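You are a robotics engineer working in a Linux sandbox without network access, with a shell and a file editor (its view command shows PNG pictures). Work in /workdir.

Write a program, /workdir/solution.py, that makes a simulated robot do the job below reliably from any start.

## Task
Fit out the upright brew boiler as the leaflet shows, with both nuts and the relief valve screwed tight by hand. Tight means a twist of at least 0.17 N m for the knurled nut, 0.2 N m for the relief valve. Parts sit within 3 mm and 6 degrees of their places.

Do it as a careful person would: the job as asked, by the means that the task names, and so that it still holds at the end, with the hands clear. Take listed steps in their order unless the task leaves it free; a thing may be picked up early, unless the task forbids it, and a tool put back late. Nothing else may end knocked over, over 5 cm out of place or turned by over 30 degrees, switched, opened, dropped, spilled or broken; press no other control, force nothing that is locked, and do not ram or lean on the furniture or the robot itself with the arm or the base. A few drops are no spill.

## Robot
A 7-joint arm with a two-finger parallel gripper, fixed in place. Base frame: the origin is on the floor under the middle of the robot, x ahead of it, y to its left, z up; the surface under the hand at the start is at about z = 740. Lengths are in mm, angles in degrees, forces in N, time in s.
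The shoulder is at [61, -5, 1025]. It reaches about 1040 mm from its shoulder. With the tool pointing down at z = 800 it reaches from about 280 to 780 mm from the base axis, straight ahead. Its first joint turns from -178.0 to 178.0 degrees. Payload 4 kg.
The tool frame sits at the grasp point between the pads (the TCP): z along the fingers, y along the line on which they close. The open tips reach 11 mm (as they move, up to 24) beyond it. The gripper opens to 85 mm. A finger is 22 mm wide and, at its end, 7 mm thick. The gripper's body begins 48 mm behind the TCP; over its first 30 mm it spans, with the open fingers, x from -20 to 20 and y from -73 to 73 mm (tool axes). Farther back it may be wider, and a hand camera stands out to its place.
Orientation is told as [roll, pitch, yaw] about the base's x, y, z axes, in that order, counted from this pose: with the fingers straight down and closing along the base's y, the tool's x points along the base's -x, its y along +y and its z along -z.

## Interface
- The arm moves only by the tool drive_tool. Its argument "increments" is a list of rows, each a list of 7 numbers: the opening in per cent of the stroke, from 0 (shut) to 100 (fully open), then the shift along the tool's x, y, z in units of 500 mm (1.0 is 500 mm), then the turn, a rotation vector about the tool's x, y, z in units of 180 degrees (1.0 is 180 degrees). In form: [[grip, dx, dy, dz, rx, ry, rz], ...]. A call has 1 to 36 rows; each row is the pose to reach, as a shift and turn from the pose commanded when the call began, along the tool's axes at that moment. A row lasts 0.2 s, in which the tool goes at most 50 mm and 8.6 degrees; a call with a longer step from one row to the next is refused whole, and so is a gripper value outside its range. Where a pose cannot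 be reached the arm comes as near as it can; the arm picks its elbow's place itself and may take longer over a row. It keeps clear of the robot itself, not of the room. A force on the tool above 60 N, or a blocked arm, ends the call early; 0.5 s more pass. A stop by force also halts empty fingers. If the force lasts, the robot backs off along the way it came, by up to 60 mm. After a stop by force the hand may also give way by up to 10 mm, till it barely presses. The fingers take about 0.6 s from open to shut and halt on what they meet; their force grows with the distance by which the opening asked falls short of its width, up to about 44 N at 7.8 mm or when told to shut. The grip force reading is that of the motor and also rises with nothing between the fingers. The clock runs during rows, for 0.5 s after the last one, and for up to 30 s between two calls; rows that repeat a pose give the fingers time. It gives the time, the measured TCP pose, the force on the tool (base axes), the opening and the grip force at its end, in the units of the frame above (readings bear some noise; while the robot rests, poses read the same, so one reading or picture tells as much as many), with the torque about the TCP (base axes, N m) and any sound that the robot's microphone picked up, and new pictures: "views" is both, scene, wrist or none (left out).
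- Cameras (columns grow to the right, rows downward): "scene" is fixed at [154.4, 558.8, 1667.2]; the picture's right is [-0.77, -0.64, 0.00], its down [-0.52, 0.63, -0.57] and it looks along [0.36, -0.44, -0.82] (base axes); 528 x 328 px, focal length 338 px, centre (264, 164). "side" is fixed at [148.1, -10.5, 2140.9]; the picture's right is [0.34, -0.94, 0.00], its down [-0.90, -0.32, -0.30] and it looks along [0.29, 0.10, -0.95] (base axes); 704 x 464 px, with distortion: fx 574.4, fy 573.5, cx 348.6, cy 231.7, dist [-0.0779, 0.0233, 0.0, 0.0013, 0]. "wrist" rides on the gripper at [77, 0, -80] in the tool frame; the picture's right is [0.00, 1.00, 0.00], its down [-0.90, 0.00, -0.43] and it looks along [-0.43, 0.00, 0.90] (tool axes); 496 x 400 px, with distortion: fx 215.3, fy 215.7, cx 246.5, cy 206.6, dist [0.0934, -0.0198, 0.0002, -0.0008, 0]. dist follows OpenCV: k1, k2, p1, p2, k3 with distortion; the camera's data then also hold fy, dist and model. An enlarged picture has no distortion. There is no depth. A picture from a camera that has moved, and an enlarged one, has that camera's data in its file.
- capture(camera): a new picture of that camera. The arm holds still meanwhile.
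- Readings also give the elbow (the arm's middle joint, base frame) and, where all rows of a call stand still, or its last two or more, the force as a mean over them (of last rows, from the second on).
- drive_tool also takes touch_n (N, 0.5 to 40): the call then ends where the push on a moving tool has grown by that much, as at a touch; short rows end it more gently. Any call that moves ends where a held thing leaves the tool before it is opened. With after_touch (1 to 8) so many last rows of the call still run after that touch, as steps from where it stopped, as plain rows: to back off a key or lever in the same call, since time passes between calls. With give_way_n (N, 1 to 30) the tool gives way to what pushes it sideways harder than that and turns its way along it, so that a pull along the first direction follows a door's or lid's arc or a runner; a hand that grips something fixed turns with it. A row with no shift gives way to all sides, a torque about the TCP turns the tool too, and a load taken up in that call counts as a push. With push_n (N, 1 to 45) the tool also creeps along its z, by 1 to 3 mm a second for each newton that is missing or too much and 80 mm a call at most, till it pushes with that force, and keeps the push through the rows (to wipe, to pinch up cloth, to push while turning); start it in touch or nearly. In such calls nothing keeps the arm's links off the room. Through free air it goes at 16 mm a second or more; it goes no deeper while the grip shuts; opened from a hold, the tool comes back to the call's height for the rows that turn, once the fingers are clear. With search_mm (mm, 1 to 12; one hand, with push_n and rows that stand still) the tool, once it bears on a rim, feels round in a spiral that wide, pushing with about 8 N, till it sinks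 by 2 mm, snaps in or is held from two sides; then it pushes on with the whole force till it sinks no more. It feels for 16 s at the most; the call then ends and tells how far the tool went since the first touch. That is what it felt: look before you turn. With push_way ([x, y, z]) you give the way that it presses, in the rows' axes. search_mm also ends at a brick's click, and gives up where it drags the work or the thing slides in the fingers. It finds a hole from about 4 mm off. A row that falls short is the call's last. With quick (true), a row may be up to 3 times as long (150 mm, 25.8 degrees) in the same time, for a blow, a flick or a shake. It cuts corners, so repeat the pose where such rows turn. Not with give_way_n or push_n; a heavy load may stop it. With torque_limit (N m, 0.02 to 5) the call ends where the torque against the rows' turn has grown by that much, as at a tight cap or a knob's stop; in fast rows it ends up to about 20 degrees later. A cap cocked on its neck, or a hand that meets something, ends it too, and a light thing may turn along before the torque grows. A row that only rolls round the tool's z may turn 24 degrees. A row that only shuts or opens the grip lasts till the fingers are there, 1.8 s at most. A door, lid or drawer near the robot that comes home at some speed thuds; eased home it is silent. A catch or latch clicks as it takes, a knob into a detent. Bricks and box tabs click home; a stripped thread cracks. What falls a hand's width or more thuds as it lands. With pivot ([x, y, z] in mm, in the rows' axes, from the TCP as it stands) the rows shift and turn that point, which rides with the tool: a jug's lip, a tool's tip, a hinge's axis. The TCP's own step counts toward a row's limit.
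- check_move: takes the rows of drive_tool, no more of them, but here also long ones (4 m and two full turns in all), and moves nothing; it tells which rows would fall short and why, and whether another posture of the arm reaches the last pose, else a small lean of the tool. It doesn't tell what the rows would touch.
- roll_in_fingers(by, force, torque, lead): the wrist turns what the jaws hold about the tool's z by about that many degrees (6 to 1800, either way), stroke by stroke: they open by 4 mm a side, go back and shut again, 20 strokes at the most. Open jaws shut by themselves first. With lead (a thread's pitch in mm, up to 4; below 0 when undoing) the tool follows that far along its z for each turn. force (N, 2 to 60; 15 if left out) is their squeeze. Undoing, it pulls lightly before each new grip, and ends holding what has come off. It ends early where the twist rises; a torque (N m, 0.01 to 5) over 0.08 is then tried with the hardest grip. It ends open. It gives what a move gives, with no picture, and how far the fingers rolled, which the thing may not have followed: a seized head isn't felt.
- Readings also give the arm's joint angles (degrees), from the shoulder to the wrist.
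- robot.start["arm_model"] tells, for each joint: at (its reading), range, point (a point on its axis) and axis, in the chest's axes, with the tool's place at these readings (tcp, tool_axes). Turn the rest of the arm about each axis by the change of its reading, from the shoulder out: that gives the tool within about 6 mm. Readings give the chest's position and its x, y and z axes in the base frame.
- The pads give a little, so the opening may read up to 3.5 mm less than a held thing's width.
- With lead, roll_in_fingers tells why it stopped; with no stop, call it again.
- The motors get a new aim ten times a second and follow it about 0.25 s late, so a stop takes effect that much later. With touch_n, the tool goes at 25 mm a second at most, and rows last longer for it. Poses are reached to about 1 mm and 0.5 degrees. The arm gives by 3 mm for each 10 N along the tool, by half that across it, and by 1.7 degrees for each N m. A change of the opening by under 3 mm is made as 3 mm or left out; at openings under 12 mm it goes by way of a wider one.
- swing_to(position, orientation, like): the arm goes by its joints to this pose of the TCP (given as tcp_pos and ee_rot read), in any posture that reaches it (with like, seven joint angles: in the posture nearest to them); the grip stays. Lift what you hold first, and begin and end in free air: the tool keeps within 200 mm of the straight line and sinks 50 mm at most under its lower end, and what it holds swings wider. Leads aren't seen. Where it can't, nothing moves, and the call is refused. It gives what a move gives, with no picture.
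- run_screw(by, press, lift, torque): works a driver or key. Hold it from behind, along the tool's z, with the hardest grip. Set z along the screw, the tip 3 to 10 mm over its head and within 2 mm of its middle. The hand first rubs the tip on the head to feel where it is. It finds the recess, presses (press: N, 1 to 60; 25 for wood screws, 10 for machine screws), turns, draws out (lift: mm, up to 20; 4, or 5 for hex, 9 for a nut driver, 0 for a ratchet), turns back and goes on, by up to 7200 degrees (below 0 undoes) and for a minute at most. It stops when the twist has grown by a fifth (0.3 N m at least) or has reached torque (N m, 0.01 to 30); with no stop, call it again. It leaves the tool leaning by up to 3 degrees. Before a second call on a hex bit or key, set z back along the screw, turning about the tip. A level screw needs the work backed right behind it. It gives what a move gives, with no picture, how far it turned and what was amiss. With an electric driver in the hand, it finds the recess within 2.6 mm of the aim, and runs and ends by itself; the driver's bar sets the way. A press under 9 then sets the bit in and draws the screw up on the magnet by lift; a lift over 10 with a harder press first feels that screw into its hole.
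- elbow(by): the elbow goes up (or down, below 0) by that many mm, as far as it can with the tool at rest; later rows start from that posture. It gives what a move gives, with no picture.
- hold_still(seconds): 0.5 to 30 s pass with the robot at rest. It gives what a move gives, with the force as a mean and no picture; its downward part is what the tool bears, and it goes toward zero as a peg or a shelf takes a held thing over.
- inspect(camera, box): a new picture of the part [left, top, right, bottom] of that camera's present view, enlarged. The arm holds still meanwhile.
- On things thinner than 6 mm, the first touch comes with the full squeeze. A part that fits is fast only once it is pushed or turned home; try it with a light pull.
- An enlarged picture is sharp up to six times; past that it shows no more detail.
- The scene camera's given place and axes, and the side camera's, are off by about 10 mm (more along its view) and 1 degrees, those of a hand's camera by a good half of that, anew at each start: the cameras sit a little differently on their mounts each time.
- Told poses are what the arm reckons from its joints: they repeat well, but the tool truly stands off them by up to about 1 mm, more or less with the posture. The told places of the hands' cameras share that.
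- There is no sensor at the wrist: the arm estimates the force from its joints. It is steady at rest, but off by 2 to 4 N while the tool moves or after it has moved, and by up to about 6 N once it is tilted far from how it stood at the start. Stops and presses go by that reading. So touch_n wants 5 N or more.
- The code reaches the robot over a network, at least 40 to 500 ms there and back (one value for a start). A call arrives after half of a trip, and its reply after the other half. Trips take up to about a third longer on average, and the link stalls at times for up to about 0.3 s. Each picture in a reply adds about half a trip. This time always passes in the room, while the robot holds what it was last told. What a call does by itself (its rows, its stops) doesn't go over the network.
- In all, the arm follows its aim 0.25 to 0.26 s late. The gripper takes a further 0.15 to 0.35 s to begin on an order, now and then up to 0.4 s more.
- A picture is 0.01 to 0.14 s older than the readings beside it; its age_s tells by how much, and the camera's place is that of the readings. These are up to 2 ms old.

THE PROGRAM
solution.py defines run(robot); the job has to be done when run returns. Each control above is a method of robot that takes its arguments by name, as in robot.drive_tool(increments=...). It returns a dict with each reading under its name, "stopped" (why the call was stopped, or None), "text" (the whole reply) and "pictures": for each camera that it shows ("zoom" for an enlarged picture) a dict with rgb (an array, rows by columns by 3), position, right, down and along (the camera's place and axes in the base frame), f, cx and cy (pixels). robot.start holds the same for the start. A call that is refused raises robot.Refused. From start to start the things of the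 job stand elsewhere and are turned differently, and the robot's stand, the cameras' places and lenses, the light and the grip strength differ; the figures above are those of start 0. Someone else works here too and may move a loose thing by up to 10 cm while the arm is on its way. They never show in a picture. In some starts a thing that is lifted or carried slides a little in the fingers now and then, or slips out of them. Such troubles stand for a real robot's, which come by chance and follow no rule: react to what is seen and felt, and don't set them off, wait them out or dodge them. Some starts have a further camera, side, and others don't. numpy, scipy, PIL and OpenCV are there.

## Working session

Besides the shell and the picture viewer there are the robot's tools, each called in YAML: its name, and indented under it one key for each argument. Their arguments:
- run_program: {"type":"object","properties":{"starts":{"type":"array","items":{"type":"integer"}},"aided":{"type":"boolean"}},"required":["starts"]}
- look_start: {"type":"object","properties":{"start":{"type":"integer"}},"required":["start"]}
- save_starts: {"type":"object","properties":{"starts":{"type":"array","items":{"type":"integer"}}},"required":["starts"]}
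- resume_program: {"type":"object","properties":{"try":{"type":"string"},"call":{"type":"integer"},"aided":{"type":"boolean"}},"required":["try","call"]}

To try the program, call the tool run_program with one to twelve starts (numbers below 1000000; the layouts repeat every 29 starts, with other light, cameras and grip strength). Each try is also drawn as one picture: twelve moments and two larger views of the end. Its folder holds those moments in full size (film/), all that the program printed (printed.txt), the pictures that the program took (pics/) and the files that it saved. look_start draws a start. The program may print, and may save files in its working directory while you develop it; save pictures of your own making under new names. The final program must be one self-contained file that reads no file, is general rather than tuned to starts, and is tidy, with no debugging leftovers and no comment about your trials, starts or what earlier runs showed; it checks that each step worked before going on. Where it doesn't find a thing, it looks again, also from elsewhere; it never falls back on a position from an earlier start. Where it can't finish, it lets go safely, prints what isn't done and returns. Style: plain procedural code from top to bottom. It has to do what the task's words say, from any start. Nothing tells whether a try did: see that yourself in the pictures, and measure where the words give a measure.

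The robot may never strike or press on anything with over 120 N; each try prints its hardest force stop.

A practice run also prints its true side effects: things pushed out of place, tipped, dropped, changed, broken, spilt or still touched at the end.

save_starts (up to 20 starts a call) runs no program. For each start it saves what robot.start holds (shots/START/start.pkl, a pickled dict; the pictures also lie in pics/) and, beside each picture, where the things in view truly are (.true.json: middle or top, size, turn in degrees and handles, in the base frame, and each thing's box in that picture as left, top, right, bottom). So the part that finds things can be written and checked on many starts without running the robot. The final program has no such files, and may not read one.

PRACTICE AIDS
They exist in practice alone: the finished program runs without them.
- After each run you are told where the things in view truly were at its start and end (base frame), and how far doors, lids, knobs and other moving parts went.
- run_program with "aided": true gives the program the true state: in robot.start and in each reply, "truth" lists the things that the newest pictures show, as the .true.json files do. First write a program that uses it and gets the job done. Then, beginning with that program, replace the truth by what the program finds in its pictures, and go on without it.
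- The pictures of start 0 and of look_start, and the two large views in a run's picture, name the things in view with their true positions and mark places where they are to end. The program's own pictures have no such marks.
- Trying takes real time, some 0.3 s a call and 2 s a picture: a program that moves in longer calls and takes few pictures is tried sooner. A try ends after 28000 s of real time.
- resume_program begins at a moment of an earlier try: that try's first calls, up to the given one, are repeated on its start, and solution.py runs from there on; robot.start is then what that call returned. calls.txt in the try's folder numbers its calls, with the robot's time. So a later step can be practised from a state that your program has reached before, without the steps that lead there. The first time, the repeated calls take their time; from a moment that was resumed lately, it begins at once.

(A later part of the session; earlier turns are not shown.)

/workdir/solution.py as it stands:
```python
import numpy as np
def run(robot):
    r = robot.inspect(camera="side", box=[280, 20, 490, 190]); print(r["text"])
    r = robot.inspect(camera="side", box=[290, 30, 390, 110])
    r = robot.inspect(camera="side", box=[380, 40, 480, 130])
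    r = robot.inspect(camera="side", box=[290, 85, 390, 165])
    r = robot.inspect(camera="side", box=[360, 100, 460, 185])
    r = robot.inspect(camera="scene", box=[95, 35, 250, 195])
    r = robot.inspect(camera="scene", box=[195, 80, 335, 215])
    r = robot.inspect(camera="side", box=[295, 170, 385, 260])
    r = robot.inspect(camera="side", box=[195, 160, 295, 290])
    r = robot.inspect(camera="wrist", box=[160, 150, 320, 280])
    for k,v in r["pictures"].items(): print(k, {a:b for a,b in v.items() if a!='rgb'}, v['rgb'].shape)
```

View /workdir/runs/002_start0/pics/001_zoom.png

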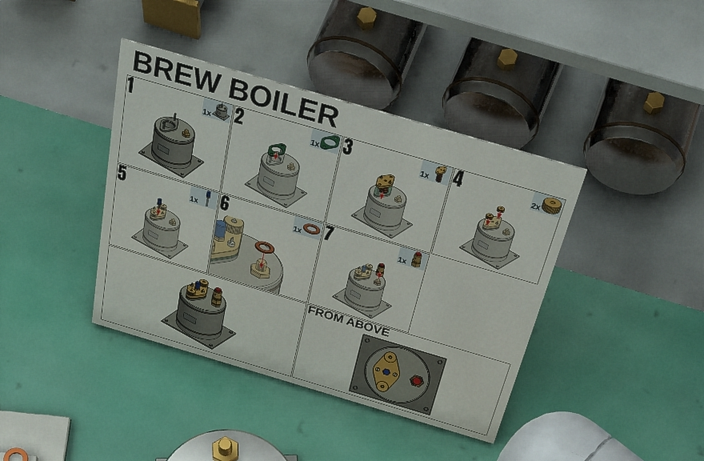

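View /workdir/runs/002_start0/pics/002_zoom.png

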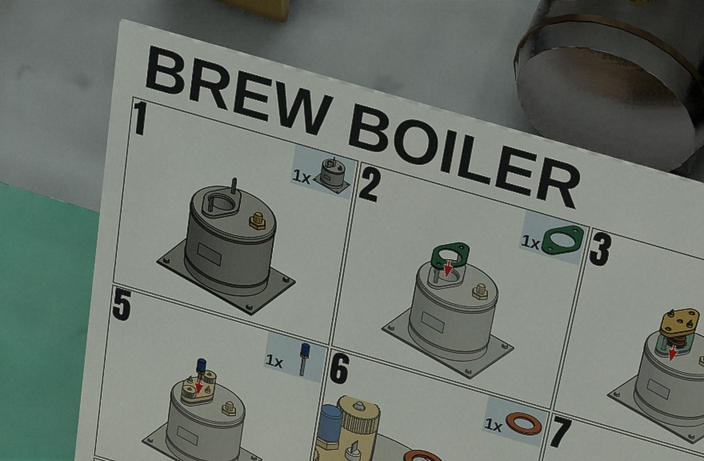

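View /workdir/runs/002_start0/pics/003_zoom.png

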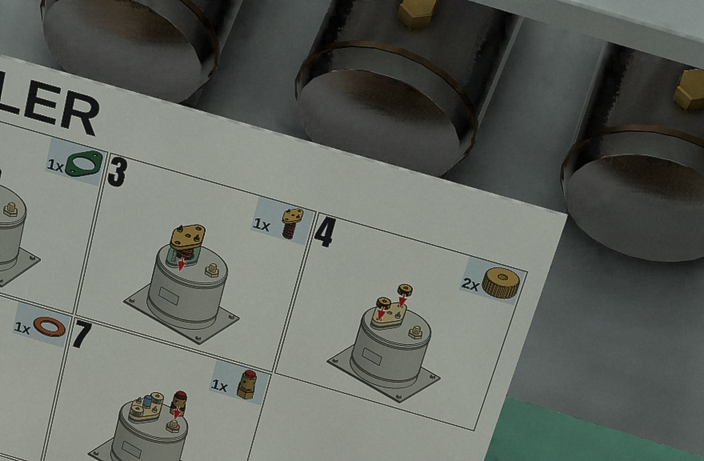

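View /workdir/runs/002_start0/pics/004_zoom.png

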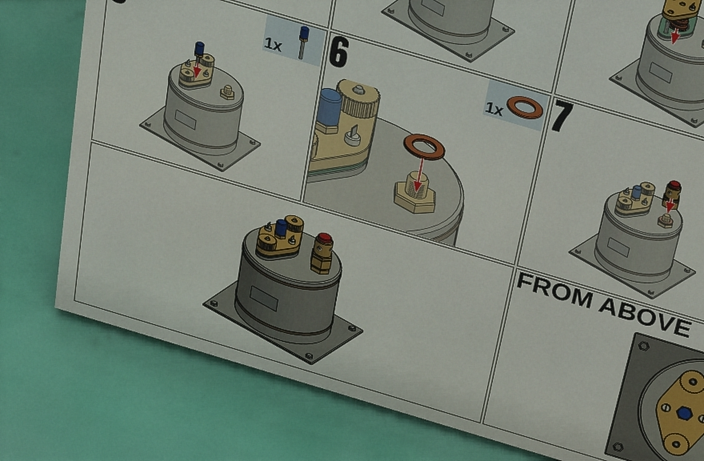

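View /workdir/runs/002_start0/pics/005_zoom.png

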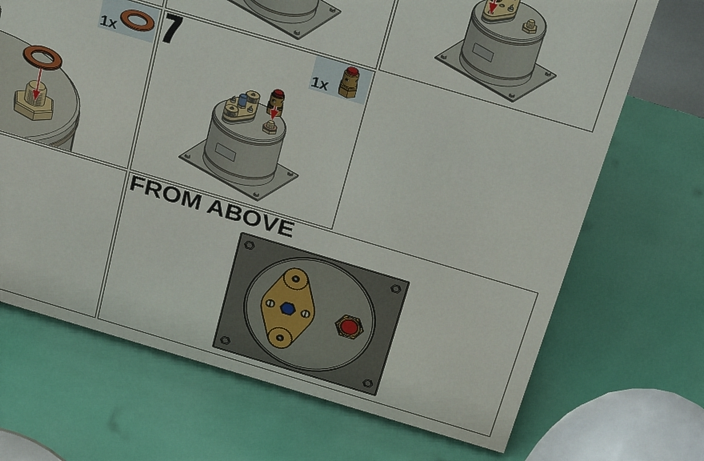

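View /workdir/runs/002_start0/pics/007_zoom.png

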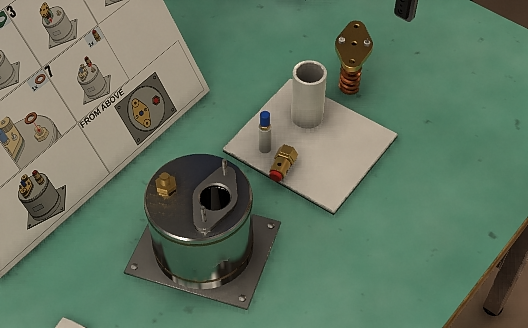

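View /workdir/runs/002_start0/pics/008_zoom.png

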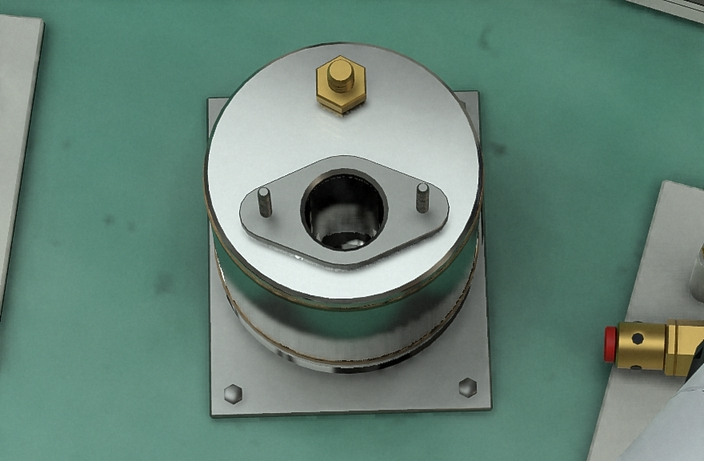

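View /workdir/runs/002_start0/pics/009_zoom.png

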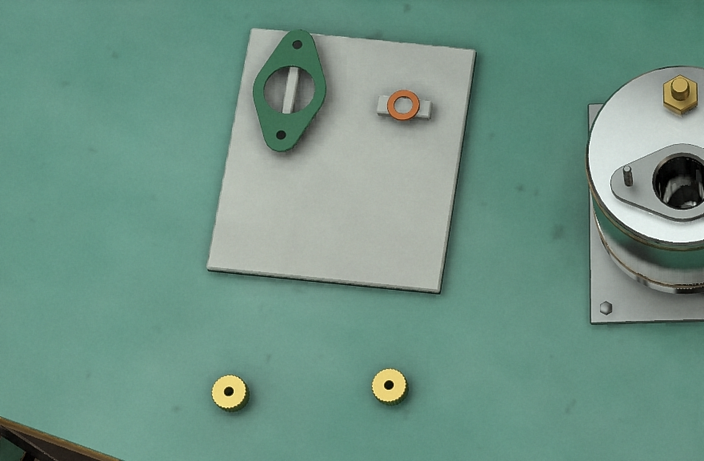

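View /workdir/runs/002_start0/film.png

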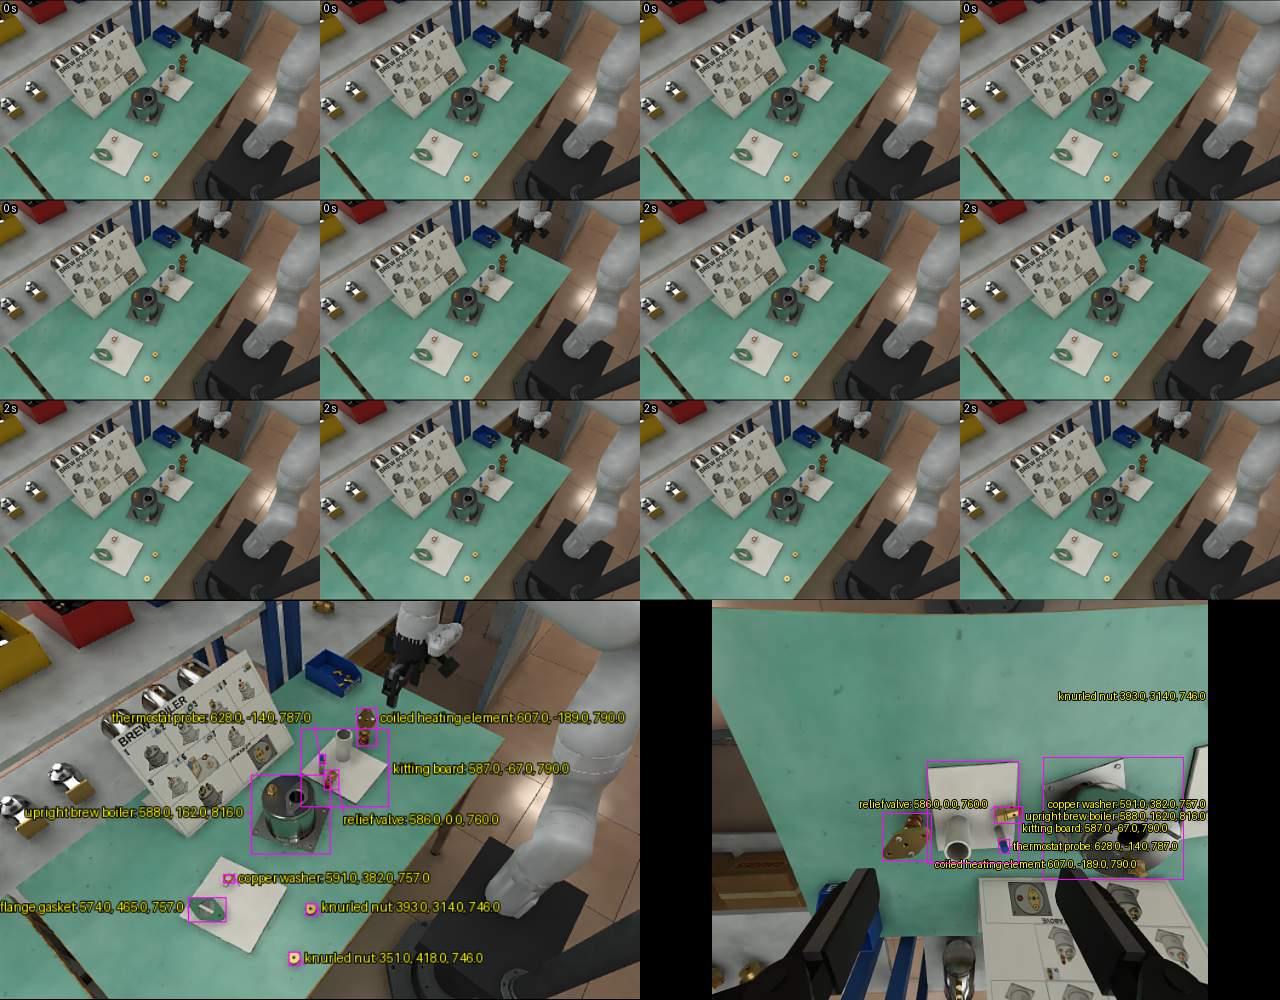

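```bash
cd /workdir; mkdir -p tmp; python3 - <<'EOF'
import pickle, numpy as np, cv2
ims=[]
for s in range(20):
    d=pickle.load(open(f'shots/{s}/start.pkl','rb'))
    P=d['pictures']
    print(s,d['joint angles'],d['chest position'],[ (k,P[k]['rgb'].shape[:2],np.round(P[k]['position']).tolist(),round(P[k]['f'])) for k in P], P['wrist'].get('dist'))
    ims.append(cv2.resize(P['scene']['rgb'],(440,273),interpolation=cv2.INTER_AREA))
rows=[np.hstack(ims[i*4:i*4+4]) for i in range(5)]
cv2.imwrite('tmp/m.png',np.vstack(rows)[:,:,::-1])
EOF
```

```text
0 [11.9, 15.4, 33.6, 85.2, -8.5, 82.0, -158.1] [0.1, -0.1, 1024.9] [('scene', (328, 528), [154.0, 559.0, 1667.0], 338), ('wrist', (400, 496), [388.0, -93.0, 1155.0], 215), ('side', (464, 704), [148.0, -10.0, 2141.0], 574)] [ 0.0934 -0.0198  0.0002 -0.0008  0.    ]
1 [142.1, -34.9, 87.4, 83.7, 35.2, 96.6, 129.3] [0.1, 0.2, 1024.8] [('scene', (328, 528), [199.0, 646.0, 1590.0], 314), ('wrist', (400, 496), [370.0, 108.0, 1184.0], 215), ('side', (464, 704), [908.0, 317.0, 2069.0], 574)] [ 0.0934 -0.0198  0.0002 -0.0008  0.    ]
2 [-54.0, 39.6, -94.5, 92.4, 39.4, 90.9, 138.9] [0.1, 0.0, 1024.8] [('scene', (328, 528), [63.0, 698.0, 1401.0], 440), ('wrist', (400, 496), [362.0, -10.0, 1133.0], 215), ('side', (464, 704), [658.0, -150.0, 1787.0], 501)] [ 0.0934 -0.0198  0.0002 -0.0008  0.    ]
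3 [54.3, 16.0, 1.4, 78.0, -0.4, 86.2, 127.1] [0.2, 0.2, 1024.6] [('scene', (328, 528), [228.0, 806.0, 1433.0], 435), ('wrist', (400, 496), [239.0, 345.0, 1178.0], 215), ('side', (464, 704), [284.0, 29.0, 1743.0], 574)] [ 0.0934 -0.0198  0.0002 -0.0008  0.    ]
4 [-5.6, 16.3, -40.8, 81.5, 10.8, 86.1, 145.1] [0.1, -0.0, 1024.8] [('scene', (328, 528), [202.0, -375.0, 1518.0], 446), ('wrist', (400, 496), [350.0, 166.0, 1180.0], 215), ('side', (464, 704), [369.0, 523.0, 1738.0], 482)] [ 0.0934 -0.0198  0.0002 -0.0008  0.    ]
5 [47.0, 32.6, 95.6, 81.6, -33.0, 100.1, -136.8] [0.1, -0.1, 1024.9] [('scene', (328, 528), [406.0, -552.0, 1414.0], 409), ('wrist', (400, 496), [380.0, -47.0, 1198.0], 215), ('side', (464, 704), [561.0, 108.0, 1829.0], 513)] [ 0.0934 -0.0198  0.0002 -0.0008  0.    ]
6 [58.7, 16.3, 0.0, 85.4, 0.0, 78.3, 121.3] [-0.1, 0.1, 1024.8] [('scene', (328, 528), [185.0, -371.0, 1640.0], 451), ('wrist', (400, 496), [203.0, 365.0, 1136.0], 215), ('side', (464, 704), [592.0, 124.0, 1843.0], 447)] [ 0.0934 -0.0198  0.0002 -0.0008  0.    ]
7 [29.1, 26.5, -11.6, 73.6, 5.2, 80.2, 139.8] [-0.0, -0.2, 1024.8] [('scene', (328, 528), [56.0, 590.0, 1345.0], 407), ('wrist', (400, 496), [381.0, 292.0, 1120.0], 215), ('side', (464, 704), [140.0, -169.0, 2030.0], 574)] [ 0.0934 -0.0198  0.0002 -0.0008  0.    ]
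8 [59.3, 3.9, -1.1, 86.8, 0.1, 89.1, 119.6] [-0.0, 0.1, 1024.9] [('scene', (328, 528), [334.0, -548.0, 1542.0], 408), ('wrist', (400, 496), [152.0, 299.0, 1211.0], 215), ('side', (464, 704), [130.0, 89.0, 1740.0], 574)] [ 0.0934 -0.0198  0.0002 -0.0008  0.    ]
9 [-12.0, 27.3, 34.0, 74.3, -14.9, 82.8, -135.2] [0.1, -0.0, 1024.9] [('scene', (328, 528), [454.0, 466.0, 1630.0], 351), ('wrist', (400, 496), [399.0, -263.0, 1126.0], 215), ('side', (464, 704), [789.0, -11.0, 1780.0], 536)] [ 0.0934 -0.0198  0.0002 -0.0008  0.    ]
10 [-12.7, 17.3, -47.0, 76.8, 12.6, 91.0, 147.3] [-0.1, -0.0, 1024.7] [('scene', (328, 528), [347.0, 750.0, 1589.0], 451), ('wrist', (400, 496), [360.0, 142.0, 1206.0], 215), ('side', (464, 704), [762.0, -82.0, 2142.0], 574)] [ 0.0934 -0.0198  0.0002 -0.0008  0.    ]
11 [4.4, 13.5, 36.4, 83.2, -8.0, 85.9, -148.3] [0.1, -0.1, 1024.7] [('scene', (328, 528), [470.0, -364.0, 1623.0], 439), ('wrist', (400, 496), [355.0, -158.0, 1180.0], 215), ('side', (464, 704), [574.0, 213.0, 1783.0], 574)] [ 0.0934 -0.0198  0.0002 -0.0008  0.    ]
12 [12.4, 14.8, 40.5, 90.5, -9.7, 78.2, -150.9] [-0.1, 0.1, 1025.0] [('scene', (328, 528), [302.0, 832.0, 1486.0], 370), ('wrist', (400, 496), [366.0, -127.0, 1136.0], 215), ('side', (464, 704), [311.0, 155.0, 1808.0], 443)] [ 0.0934 -0.0198  0.0002 -0.0008  0.    ]
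13 [46.1, 14.9, -4.5, 88.7, 1.2, 76.4, 129.3] [0.2, 0.1, 1024.9] [('scene', (328, 528), [280.0, -661.0, 1502.0], 416), ('wrist', (400, 496), [250.0, 314.0, 1128.0], 215), ('side', (464, 704), [222.0, -111.0, 1752.0], 574)] [ 0.0934 -0.0198  0.0002 -0.0008  0.    ]
14 [126.2, -41.6, 76.2, 92.0, 40.5, 97.4, 132.0] [0.2, 0.0, 1024.6] [('scene', (328, 528), [198.0, 773.0, 1896.0], 451), ('wrist', (400, 496), [358.0, 19.0, 1159.0], 215), ('side', (464, 704), [188.0, 192.0, 1730.0], 557)] [ 0.0934 -0.0198  0.0002 -0.0008  0.    ]
15 [37.6, 13.5, -2.6, 73.7, 0.5, 92.7, 139.8] [-0.1, -0.0, 1024.8] [('scene', (328, 528), [204.0, -348.0, 1638.0], 424), ('wrist', (400, 496), [298.0, 263.0, 1218.0], 215), ('side', (464, 704), [618.0, 258.0, 1756.0], 440)] [ 0.0934 -0.0198  0.0002 -0.0008  0.    ]
16 [-10.3, 26.5, 28.5, 75.7, -12.5, 80.9, -141.8] [-0.1, -0.1, 1024.7] [('scene', (328, 528), [240.0, 1046.0, 1528.0], 451), ('wrist', (400, 496), [417.0, -227.0, 1119.0], 215), ('side', (464, 704), [391.0, 181.0, 1752.0], 400)] [ 0.0934 -0.0198  0.0002 -0.0008  0.    ]
17 [48.8, 22.9, 1.4, 64.6, -0.6, 92.5, 132.5] [-0.1, 0.0, 1024.8] [('scene', (328, 528), [201.0, -352.0, 1650.0], 423), ('wrist', (400, 496), [303.0, 356.0, 1196.0], 215), ('side', (464, 704), [486.0, 208.0, 1808.0], 576)] [ 0.0934 -0.0198  0.0002 -0.0008  0.    ]
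18 [129.5, -31.7, 90.8, 82.5, 31.9, 95.9, 145.0] [0.1, 0.1, 1024.7] [('scene', (328, 528), [26.0, 874.0, 1848.0], 451), ('wrist', (400, 496), [382.0, 25.0, 1192.0], 215), ('side', (464, 704), [231.0, 283.0, 1807.0], 471)] [ 0.0934 -0.0198  0.0002 -0.0008  0.    ]
19 [25.4, 25.8, -15.0, 70.3, 6.4, 84.8, 140.2] [0.2, -0.0, 1024.8] [('scene', (328, 528), [413.0, -477.0, 1535.0], 423), ('wrist', (400, 496), [386.0, 278.0, 1146.0], 215), ('side', (464, 704), [463.0, 83.0, 1791.0], 493)] [ 0.0934 -0.0198  0.0002 -0.0008  0.    ]
```

View /workdir/tmp/m.png

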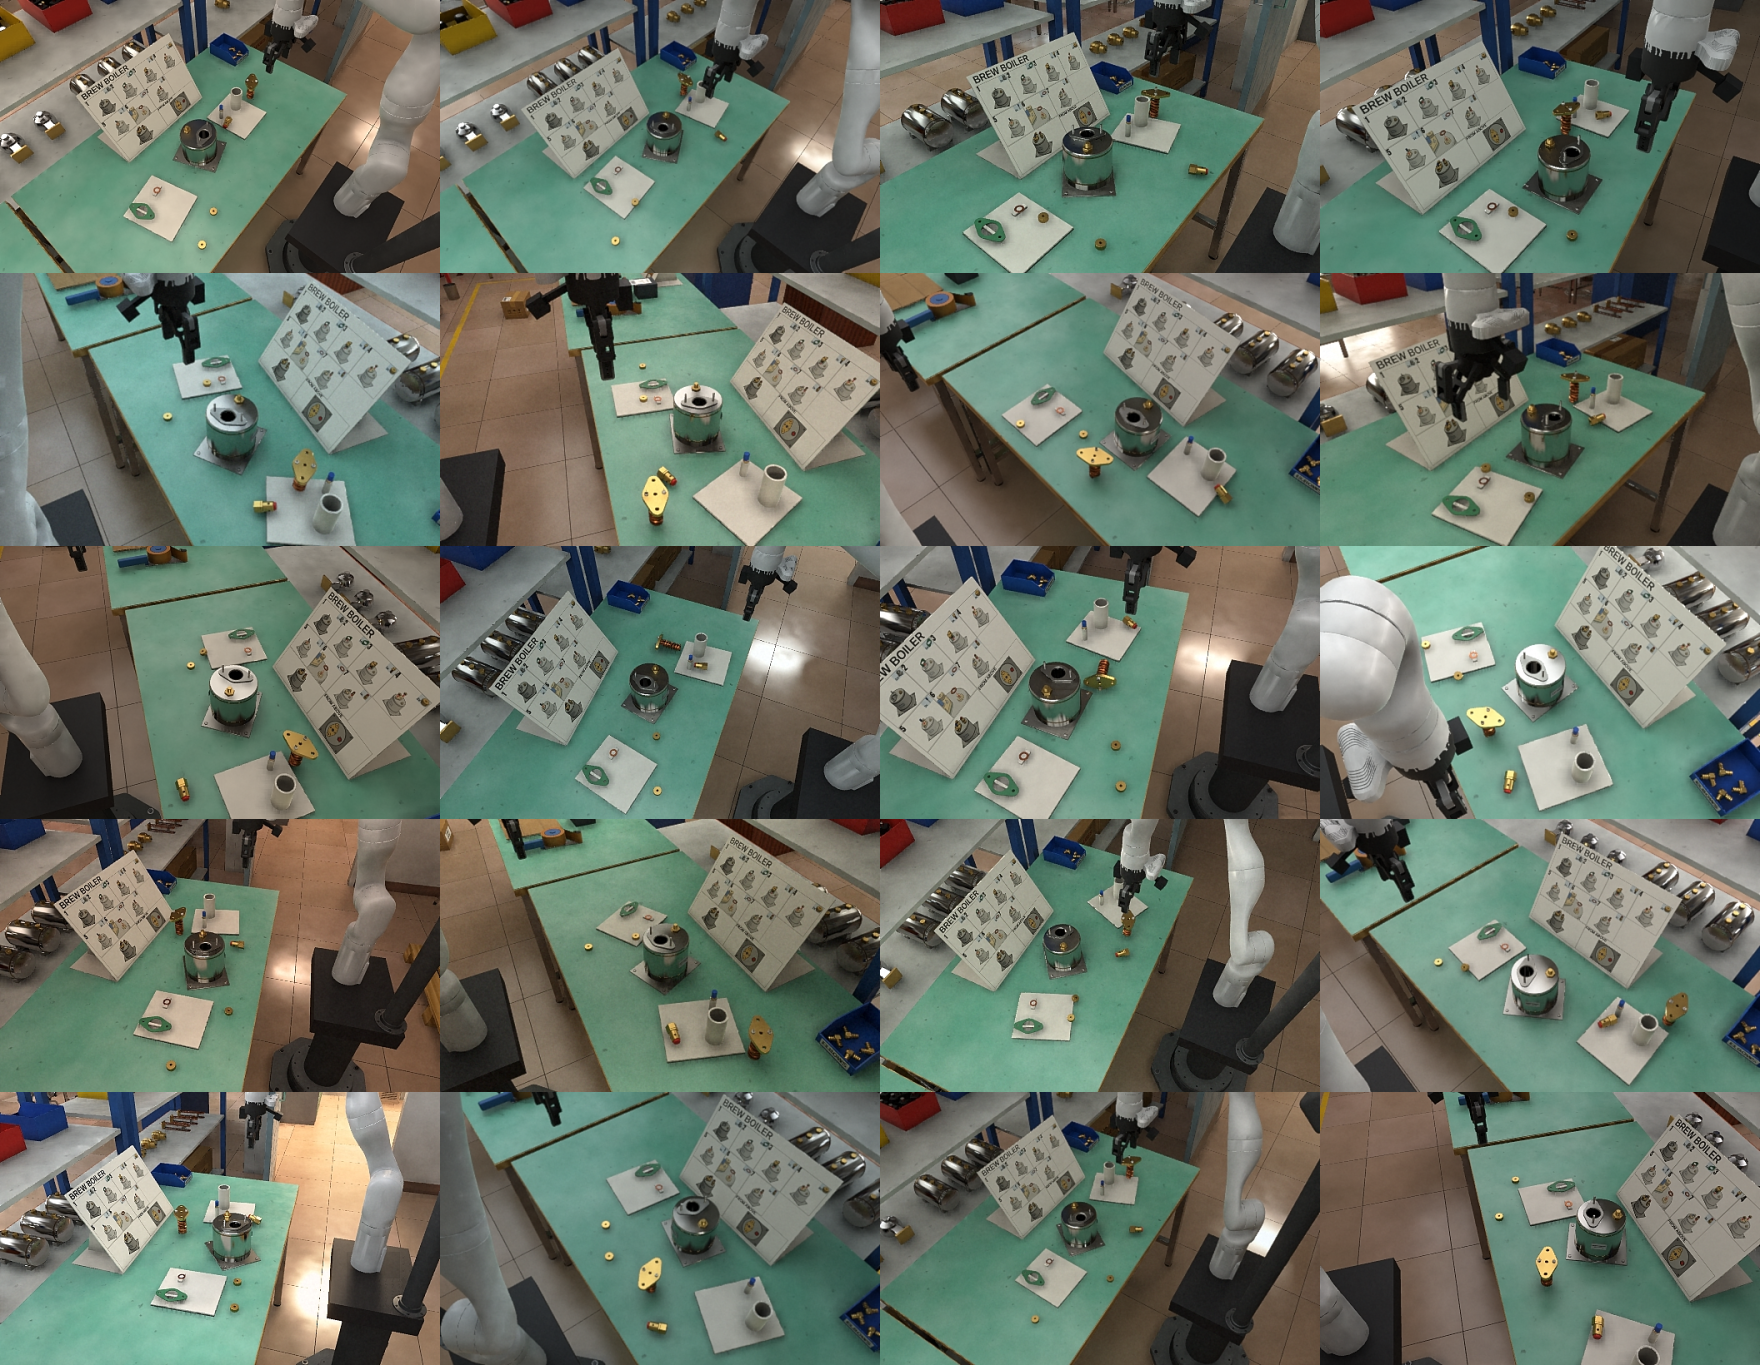

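```bash
cd /workdir; mkdir -p dev; cat > dev/lib0.py <<'EOF'
import numpy as np, pickle, cv2
from scipy.spatial.transform import Rotation as Rot
R0=np.diag([-1.,1,-1])
def rz(a): return Rot.from_euler('z',a,degrees=True).as_matrix()
def ry(a): return Rot.from_euler('y',a,degrees=True).as_matrix()
def rx(a): return Rot.from_euler('x',a,degrees=True).as_matrix()
class S: pass
def setup(robot):
    S.robot=robot; S.r=robot.start; S.grip=100; S.shots=[]; S.truth={}
    note(robot.start)
def note(r):
    S.r=r
    tr=r.get('truth')
    if tr:
        for t in (tr['things'] if isinstance(tr,dict) else tr):
            S.truth.setdefault(t['name'],[])
            L=S.truth[t['name']]
            if t['name'] in('knurled nut','kitting board'):
                L[:]=[u for u in L if np.linalg.norm(np.subtract(u['centre'],t['centre']))>15]+[t]
            else: L[:]=[t]
    return r
def pose():
    return np.array(S.r['tcp_pos'],float), Rot.from_euler('xyz',S.r['ee_rot'],degrees=True).as_matrix()@R0
def move(p,R=None,grip=None,step=40,turn=8,hold=0,**kw):
    p0,Ra=pose()
    if R is None: R=Ra
    if grip is not None: S.grip=grip
    d=Ra.T@(np.array(p,float)-p0); w=Rot.from_matrix(Ra.T@R).as_rotvec(degrees=True)
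    n=max(1,int(np.ceil(max(np.linalg.norm(d)/step,np.linalg.norm(w)/turn))))
    rows=[[S.grip,*(d*i/n/500),*(w*i/n/180)] for i in range(1,n+1)]
    rows+=[rows[-1]]*hold
    r=note(S.robot.drive_tool(increments=[[float(v) for v in q] for q in rows],**kw))
    if r['stopped']: print('STOP',r['stopped'])
    return r
def swing(p,R,like=None):
    e=Rot.from_matrix(R@R0.T).as_euler('xyz',degrees=True)
    kw={} if like is None else dict(like=[float(v) for v in like])
    return note(S.robot.swing_to(position=[float(v) for v in p],orientation=[float(v) for v in e],**kw))
def like_for(p,yaw):
    az=np.degrees(np.arctan2(p[1],p[0]-60))
    q7=(180-az+yaw+180)%360-180
    return [az,25,0,80,0,80,np.clip(q7,-170,170)]
def zoom(name,target,half,cam='wrist'):
    W=S.robot.start['pictures'][cam]
    if cam=='wrist':
        p,R=pose(); c=p+R@[77,0,-80]; A=R@np.array([[0,1,0],[-.9032,0,-.4291],[-.4291,0,.9032]]).T
    else:
        c=W['position']; A=np.array([W['right'],W['down'],W['along']]).T
    v=A.T@(np.array(target)-c); u=W['cx']+W['f']*v[0]/v[2]; w=W['cy']+W['f']*v[1]/v[2]
    H,Wd=W['rgb'].shape[:2]
    h=max(half*W['f']/v[2],Wd/12); hv=h*H/Wd
    u=np.clip(u,h,Wd-h); w=np.clip(w,hv,H-hv)
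    box=[float(u-h),float(w-hv),float(u+h),float(w+hv)]
    r=note(S.robot.inspect(camera=cam,box=box))
    pic=dict(r['pictures']['zoom']); pic['name']=name; pic['tcp']=r['tcp_pos']; pic['rot']=r['ee_rot']; pic['gap']=r['finger_gap']; pic['box']=box; pic['cam']=cam
    S.shots.append(pic); return pic
def full(name,cam='wrist'):
    r=note(S.robot.capture(camera=cam))
    pic=dict(r['pictures'][cam]); pic['name']=name; pic['tcp']=r['tcp_pos']; pic['rot']=r['ee_rot']; pic['gap']=r['finger_gap']; pic['cam']=cam
    S.shots.append(pic); return pic
def look_pose(target,yaw,d=180,tilt=0):
    R=rz(yaw)@R0@ry(tilt)
    c=np.array(target)-R@np.array([-.4291,0,.9032])*d
    return c-R@[77,0,-80],R
def save(): pickle.dump(S.shots,open('shots.pkl','wb'))
EOF
cat > dev/e1.py <<'EOF'
def run(robot):
    setup(robot)
    print(robot.start['truth'])
    T=S.truth
    def visit(name,t,half,views):
        for yaw,d,tilt in views:
            p,R=look_pose(t,yaw,d,tilt)
            p0,Ra=pose()
            if p0[2]<1020: move([p0[0],p0[1],1020])
            try: swing([p[0],p[1],1030],R,like_for(p,yaw))
            except robot.Refused as e: print('refused',name,yaw,e); continue
            move(p,R,hold=2)
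            print(name,yaw,np.round(p,1),S.r['tcp_pos'],S.r['ee_rot'],S.r['joint angles'],S.r['t'])
            zoom(name,t,half)
    b=np.array(T['upright brew boiler'][0]['centre']); b[2]=870
    visit('boiler',b,80,[(60,200,0),(120,200,0),(200,200,0),(280,200,0),(340,200,0),(60,200,-25),(300,200,-25),(110,220,25)])
    full('b')
    visit('gasket',T['flange gasket'][0]['centre'],60,[(80,180,0),(170,180,0),(330,180,-25),(330,180,25)])
    visit('washer',T['copper washer'][0]['centre'],30,[(80,160,0),(330,160,-25)])
    visit('nut',T['knurled nut'][0]['centre'],30,[(80,160,0),(330,160,-25)])
    e=np.array(T['coiled heating element'][0]['centre']); 
    visit('element',e+[0,0,30],65,[(30,180,0),(121,180,25),(300,180,0)])
    visit('element',e+[0,0,0],75,[(31,210,-40),(100,210,-40)])
    visit('probe',np.array(T['thermostat probe'][0]['centre'])+[0,0,15],50,[(30,190,0),(330,200,-25)])
    visit('valve',T['relief valve'][0]['centre'],40,[(20,200,0),(330,200,0)])
    p0,Ra=pose(); move([p0[0],p0[1],1020]); swing([420,150,900],rz(-30)@R0,like_for([420,150],-30))
    for g in (100,60,30,0):
        move(pose()[0],grip=g,hold=4); full('fingers%d'%g); zoom('fz',pose()[0],70)
        zoom('sc',pose()[0]+[0,0,70],170,'scene')
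    print(S.r['text'])
    save()
EOF
cat dev/lib0.py dev/e1.py > solution.py
```

```text
(no output)
```

run_program:
  starts: [0]
  aided: true

```text
start 0: the program crashed; ended at 4 s after 3 calls; force stops 0; side effects: none; picture: runs/003_start0/film.png
truly, at the start (base frame, mm): upright brew boiler middle [588.0, 162.0, 816.0], turned 21.0 degrees; flange gasket middle [574.0, 465.0, 757.0], turned -77.0 degrees; coiled heating element middle [607.0, -189.0, 790.0], turned 31.0 degrees; thermostat probe middle [628.0, -14.0, 787.0], turned -86.0 degrees; copper washer middle [591.0, 382.0, 757.0], turned -77.0 degrees; knurled nut middle [351.0, 418.0, 746.0], turned 62.0 degrees; knurled nut middle [393.0, 314.0, 746.0], turned 101.0 degrees; relief valve middle [586.0, 0.0, 760.0], turned -164.0 degrees; kitting board middle [587.0, -67.0, 790.0], turned -86.0 degrees
truly, at the end (base frame, mm): upright brew boiler middle [588.0, 162.0, 816.0], turned 21.0 degrees; flange gasket middle [574.0, 465.0, 757.0], turned -77.0 degrees; coiled heating element middle [607.0, -189.0, 790.0], turned 31.0 degrees; thermostat probe middle [628.0, -14.0, 787.0], turned -86.0 degrees; copper washer middle [591.0, 382.0, 757.0], turned -77.0 degrees; knurled nut middle [351.0, 418.0, 746.0], turned 62.0 degrees; knurled nut middle [393.0, 314.0, 746.0], turned 101.0 degrees; relief valve middle [586.0, 0.0, 760.0], turned -164.0 degrees; leaflet middle [858.0, 161.0, 873.0], turned -89.0 degrees; kitting board middle [587.0, -67.0, 790.0], turned -86.0 degrees; kitting board middle [542.0, 411.0, 748.0], turned -77.0 degrees
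[{'name': 'upright brew boiler', 'centre': [588.0, 162.0, 816.0], 'size': [170.0, 140.0, 153.0], 'yaw': 21.0, 'tilt': 0, 'foot_top_z': [740.0, 893.0]}, {'name': 'flange gasket', 'centre': [574.0, 465.0, 757.0], 'size': [54.0, 97.0, 3.0], 'yaw': -77.0, 'tilt': 0, 'foot_top_z': [756.0, 759.0]}, {'name': 'coiled heating element', 'centre': [607.0, -189.0, 790.0], 'size': [54.0, 97.0, 101.0], 'yaw': 31.0, 'tilt': 0, 'foot_top_z': [740.0, 841.0]}, {'name': 'thermostat probe', 'centre': [628.0, -14.0, 787.0], 'size': [16.0, 14.0, 70.0], 'yaw': -86.0, 'tilt': 0, 'foot_top_z': [752.0, 822.0]}, {'name': 'copper washer', 'centre': [591.0, 382.0, 757.0], 'size': [24.0, 24.0, 2.0], 'yaw': -77.0, 'tilt': 0, 'foot_top_z': [756.0, 758.0]}, {'name': 'knurled nut', 'centre': [351.0, 418.0, 746.0], 'size': [25.0, 25.0, 12.0], 'yaw': 62.0, 'tilt': 0, 'foot_top_z': [740.0, 752.0]}, {'name': 'knurled nut', 'centre': [393.0, 314.0, 746.0], 'size': [25.0, 25.0, 12.0], 'yaw': 101.0, 'tilt': 0, 'foot_top_z': [740.0, 752.0]}, {'name': 'relief valve', 'centre': [586.0, 0.0, 760.0], 'size': [29.0, 25.0, 50.0], 'yaw': -164.0, 'tilt': 93, 'foot_top_z': [747.0, 774.0]}, {'name': 'kitting board', 'centre': [587.0, -67.0, 790.0], 'size': [170.0, 190.0, 100.0], 'yaw': -86.0, 'tilt': 0, 'foot_top_z': [740.0, 840.0]}]
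boiler 60 [583.6 154.4 970.6] [583.6, 154.4, 970.7] [0.0, -0.1, 60.3] [24.7, 35.6, 15.5, 71.3, -9.4, 74.3, -129.1] 3.8
Traceback (most recent call last):
  File "solution.py", line 81, in run
    visit('boiler',b,80,[(60,200,0),(120,200,0),(200,200,0),(280,200,0),(340,200,0),(60,200,-25),(300,200,-25),(110,220,25)])
    ~~~~~^^^^^^^^^^^^^^^^^^^^^^^^^^^^^^^^^^^^^^^^^^^^^^^^^^^^^^^^^^^^^^^^^^^^^^^^^^^^^^^^^^^^^^^^^^^^^^^^^^^^^^^^^^^^^^^^^^^^
  File "solution.py", line 79, in visit
    zoom(name,t,half)
    ~~~~^^^^^^^^^^^^^
  File "solution.py", line 55, in zoom
    pic=dict(r['pictures']['zoom']); pic['name']=name; pic['tcp']=r['tcp_pos']; pic['rot']=r['ee_rot']; pic['gap']=r['finger_gap']; pic['box']=box; pic['cam']=cam
                                                                  ~^^^^^^^^^^^
KeyError: 'tcp_pos'
```

```bash
cd /workdir; d=$(ls -d runs/* | tail -1); ls $d; cut -c1-400 $d/printed.txt
```

```text
calls.txt
film
film.png
pics
printed.txt
solution.py
[{'name': 'upright brew boiler', 'centre': [588.0, 162.0, 816.0], 'size': [170.0, 140.0, 153.0], 'yaw': 21.0, 'tilt': 0, 'foot_top_z': [740.0, 893.0]}, {'name': 'flange gasket', 'centre': [574.0, 465.0, 757.0], 'size': [54.0, 97.0, 3.0], 'yaw': -77.0, 'tilt': 0, 'foot_top_z': [756.0, 759.0]}, {'name': 'coiled heating element', 'centre': [607.0, -189.0, 790.0], 'size': [54.0, 97.0, 101.0], 'yaw': 3
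boiler 60 [583.6 154.4 970.6] [583.6, 154.4, 970.7] [0.0, -0.1, 60.3] [24.7, 35.6, 15.5, 71.3, -9.4, 74.3, -129.1] 3.8
Traceback (most recent call last):
  File "solution.py", line 81, in run
    visit('boiler',b,80,[(60,200,0),(120,200,0),(200,200,0),(280,200,0),(340,200,0),(60,200,-25),(300,200,-25),(110,220,25)])
    ~~~~~^^^^^^^^^^^^^^^^^^^^^^^^^^^^^^^^^^^^^^^^^^^^^^^^^^^^^^^^^^^^^^^^^^^^^^^^^^^^^^^^^^^^^^^^^^^^^^^^^^^^^^^^^^^^^^^^^^^^
  File "solution.py", line 79, in visit
    zoom(name,t,half)
    ~~~~^^^^^^^^^^^^^
  File "solution.py", line 55, in zoom
    pic=dict(r['pictures']['zoom']); pic['name']=name; pic['tcp']=r['tcp_pos']; pic['rot']=r['ee_rot']; pic['gap']=r['finger_gap']; pic['box']=box; pic['cam']=cam
                                                                  ~^^^^^^^^^^^
KeyError: 'tcp_pos'
```

```bash
cd /workdir; python3 - <<'EOF'
s=open('dev/lib0.py').read()
s=s.replace("    S.r=r\n    tr","    if 'tcp_pos' in r: S.r=r\n    tr")
s=s.replace("r['tcp_pos']; pic['rot']=r['ee_rot']; pic['gap']=r['finger_gap']","S.r['tcp_pos']; pic['rot']=S.r['ee_rot']; pic['gap']=S.r['finger_gap']")
s+="""
LOG=open('log.txt','w')
def print(*a):
    LOG.write(' '.join(str(x) for x in a)+'\\n'); LOG.flush()
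"""
open('dev/lib0.py','w').write(s)
s=open('dev/e1.py').read().replace("    print(robot.start['truth'])\n","")
open('dev/e1.py','w').write(s)
EOF
cat dev/lib0.py dev/e1.py > solution.py
```

```text
(no output)
```

run_program:
  starts: [0]
  aided: true

```text
start 0: the program ran to its end; ended at 288 s after 106 calls; force stops 0; side effects: none; picture: runs/004_start0/film.png
truly, at the start (base frame, mm): upright brew boiler middle [588.0, 162.0, 816.0], turned 21.0 degrees; flange gasket middle [574.0, 465.0, 757.0], turned -77.0 degrees; coiled heating element middle [607.0, -189.0, 790.0], turned 31.0 degrees; thermostat probe middle [628.0, -14.0, 787.0], turned -86.0 degrees; copper washer middle [591.0, 382.0, 757.0], turned -77.0 degrees; knurled nut middle [351.0, 418.0, 746.0], turned 62.0 degrees; knurled nut middle [393.0, 314.0, 746.0], turned 101.0 degrees; relief valve middle [586.0, 0.0, 760.0], turned -164.0 degrees; kitting board middle [587.0, -67.0, 790.0], turned -86.0 degrees
truly, at the end (base frame, mm): upright brew boiler middle [588.0, 162.0, 816.0], turned 21.0 degrees; flange gasket middle [574.0, 465.0, 757.0], turned -77.0 degrees; coiled heating element middle [607.0, -189.0, 790.0], turned 31.0 degrees; thermostat probe middle [628.0, -14.0, 787.0], turned -86.0 degrees; copper washer middle [591.0, 382.0, 757.0], turned -77.0 degrees; knurled nut middle [351.0, 418.0, 746.0], turned 62.0 degrees; knurled nut middle [393.0, 314.0, 746.0], turned 101.0 degrees; relief valve middle [586.0, 0.0, 760.0], turned -164.0 degrees; kitting board middle [587.0, -67.0, 790.0], turned -86.0 degrees; kitting board middle [542.0, 411.0, 748.0], turned -77.0 degrees; leaflet middle [858.0, 161.0, 873.0], turned -89.0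 degrees
```

```bash
cd /workdir; d=$(ls -d runs/* | tail -1); ls $d; cut -c1-200 $d/log.txt
```

```text
calls.txt
film
film.png
log.txt
pics
printed.txt
shots.pkl
solution.py
boiler 60 [583.6 154.4 970.6] [584.0, 153.8, 970.2] [0.0, -0.1, 60.0] [24.7, 35.6, 15.6, 71.3, -9.4, 74.2, -129.3] 3.6
boiler 120 [592.4 154.4 970.6] [592.4, 154.5, 970.1] [0.0, 0.3, 120.3] [24.6, 36.8, 15.9, 69.2, -9.5, 75.1, -69.0] 10.1
boiler 200 [596.3 165.  970.6] [595.9, 165.4, 970.7] [-0.1, -0.1, -160.0] [26.7, 38.1, 19.0, 67.3, -12.0, 76.6, 11.3] 17.6
boiler 280 [586.5 170.7 970.6] [585.7, 170.7, 970.8] [-0.2, -0.2, -79.9] [23.9, 36.6, 11.2, 69.0, -6.7, 75.2, 86.9] 24.8
boiler 340 [579.7 165.  970.6] [579.1, 165.0, 970.9] [0.0, 0.0, -20.3] [11.2, 36.0, -11.7, 70.7, 7.2, 74.0, 137.0] 30.9
boiler 60 [562.7 118.2 957.5] [561.9, 117.8, 957.7] [0.4, -25.0, 59.5] [-5.7, 24.7, -8.5, 98.3, -24.7, 46.5, -106.5] 46.8
boiler 300 [562.7 205.8 957.5] [562.2, 206.0, 956.5] [0.0, -25.0, -60.0] [41.6, 36.9, 9.8, 76.7, 20.4, 69.7, 78.7] 60.1
boiler 110 [576.2 194.3 984.9] [576.3, 194.2, 984.9] [-0.4, 25.1, 109.9] [39.8, 39.0, 11.5, 67.4, 17.9, 79.1, -104.7] 72.8
refused gasket 80 it found no way there; nothing moved
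refused gasket 170 it found no way there; nothing moved
gasket 330 [543.6 482.6 831.7] [543.3, 482.2, 831.8] [0.1, -25.0, -29.9] [64.8, 62.0, 24.3, 51.4, 3.9, 65.8, 95.2] 87.4
refused gasket 330 it found no way there; nothing moved
washer 80 [592.4 390.2 821.5] [592.2, 390.3, 821.8] [0.2, -0.4, 79.8] [40.2, 59.7, 11.4, 50.4, -10.9, 70.6, -130.9] 104.3
washer 330 [573.9 391.9 819. ] [574.7, 391.4, 818.9] [0.1, -25.3, -29.9] [58.3, 55.3, 20.1, 68.8, 10.3, 52.2, 96.8] 121.5
nut 80 [352.4 426.2 810.5] [352.2, 425.2, 810.5] [0.1, -0.1, 80.0] [59.4, 42.7, 6.8, 90.4, -6.4, 47.3, -150.1] 139.5
nut 330 [333.9 427.9 808. ] [333.8, 428.4, 807.4] [0.0, -25.1, -30.0] [78.6, 46.3, 11.0, 90.7, 22.0, 50.4, 64.2] 157.6
element 30 [ 606.8 -189.1  902.6] [606.8, -188.7, 902.9] [0.3, 0.0, 29.7] [-9.9, 43.8, 18.6, 69.5, -13.8, 69.1, -121.7] 172.3
element 121 [ 589.1 -159.3  894.9] [589.1, -160.0, 894.7] [0.0, 24.8, 121.0] [-0.4, 32.5, 8.6, 98.2, 25.2, 36.6, -70.6] 179.4
element 300 [ 606.9 -188.8  902.6] [606.7, -188.1, 902.8] [-0.1, 0.1, -60.1] [-20.1, 43.3, -2.0, 69.1, 1.6, 67.8, 137.9] 193.9
element 31 [ 538.  -230.5  865.6] [537.6, -230.4, 865.8] [0.1, -40.2, 30.7] [-65.2, 42.3, -26.9, 103.6, -40.4, 34.1, -69.8] 209.6
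refused element 100 it found no way there; nothing moved
probe 30 [624.1 -16.3 893.6] [624.2, -16.4, 894.2] [0.0, -0.1, 30.0] [2.1, 41.7, 7.3, 73.9, -5.5, 64.7, -144.2] 216.8
probe 330 [584.2  11.3 889.5] [583.5, 11.1, 889.3] [-0.2, -25.0, -30.0] [5.8, 28.6, -6.6, 107.4, 40.1, 31.0, 106.4] 234.7
valve 20 [577.7  -3.  860.6] [576.4, -2.3, 860.3] [0.0, 0.1, 19.7] [4.3, 38.5, 7.6, 87.5, -5.7, 54.5, -155.3] 253.2
valve 330 [578.4   4.4 860.6] [578.4, 4.4, 860.4] [0.0, 0.0, -30.1] [-4.4, 39.1, -7.8, 86.7, 6.1, 54.6, 144.7] 273.2
t: 287.1
tcp_pos: [419.6, 150.2, 900.1]
ee_rot: [0.0, 0.0, -30.2]
force: [0.8, 0.2, -0.9]
mean force: [0.89, 0.28, -1.0]
wrist_torque: [0.14, 0.16, -0.01]
finger_gap: 0.0
gripper_force: 32.7
joint angles: [9.5, 22.6, -17.2, 109.4, 8.6, 49.3, 118.7]
elbow: [218.9, 21.2, 1413.8]
joints allow a turn about the tool's z of: [360.0, -120.0]
chest position: [0.1, -0.1, 1024.9]
chest axes: [[1.0, 0.0, 0.0], [0.0, 1.0, 0.0], [0.0, 0.0, 1.0]]
```

```bash
cd /workdir; cat > dev/mont.py <<'EOF'
import pickle,sys,cv2,numpy as np
def mont(ims,cols,out,w=496,labels=None):
    h=int(w*400/496); T=[]
    for i,im in enumerate(ims):
        s=min(w/im.shape[1],h/im.shape[0]); a=cv2.resize(im,None,fx=s,fy=s,interpolation=cv2.INTER_AREA if s<1 else cv2.INTER_CUBIC)
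        t=np.zeros((h,w,3),np.uint8); a=a[:h,:w]; t[:a.shape[0],:a.shape[1]]=a
        if labels: cv2.putText(t,str(labels[i]),(3,14),0,.45,(255,255,0),1)
        T.append(t)
    while len(T)%cols: T.append(np.zeros((h,w,3),np.uint8))
    cv2.imwrite(out,np.vstack([np.hstack(T[i:i+cols]) for i in range(0,len(T),cols)])[:,:,::-1])
if __name__=='__main__':
    S=pickle.load(open(sys.argv[1],'rb')); idx=eval(sys.argv[2]); cols=int(sys.argv[3]); w=int(sys.argv[4]) if len(sys.argv)>4 else 496
    mont([S[i]['rgb'] for i in idx],cols,'tmp/m.png',w,['%d %s'%(i,S[i]['name']) for i in idx])
EOF
python3 dev/mont.py runs/004_start0/shots.pkl "range(0,9)" 3; cp tmp/m.png tmp/m1.png;  python3 dev/mont.py runs/004_start0/shots.pkl "[9,10,11,12,13,14,15,16,17,18,19,20]" 3
```

```text
(no output)
```

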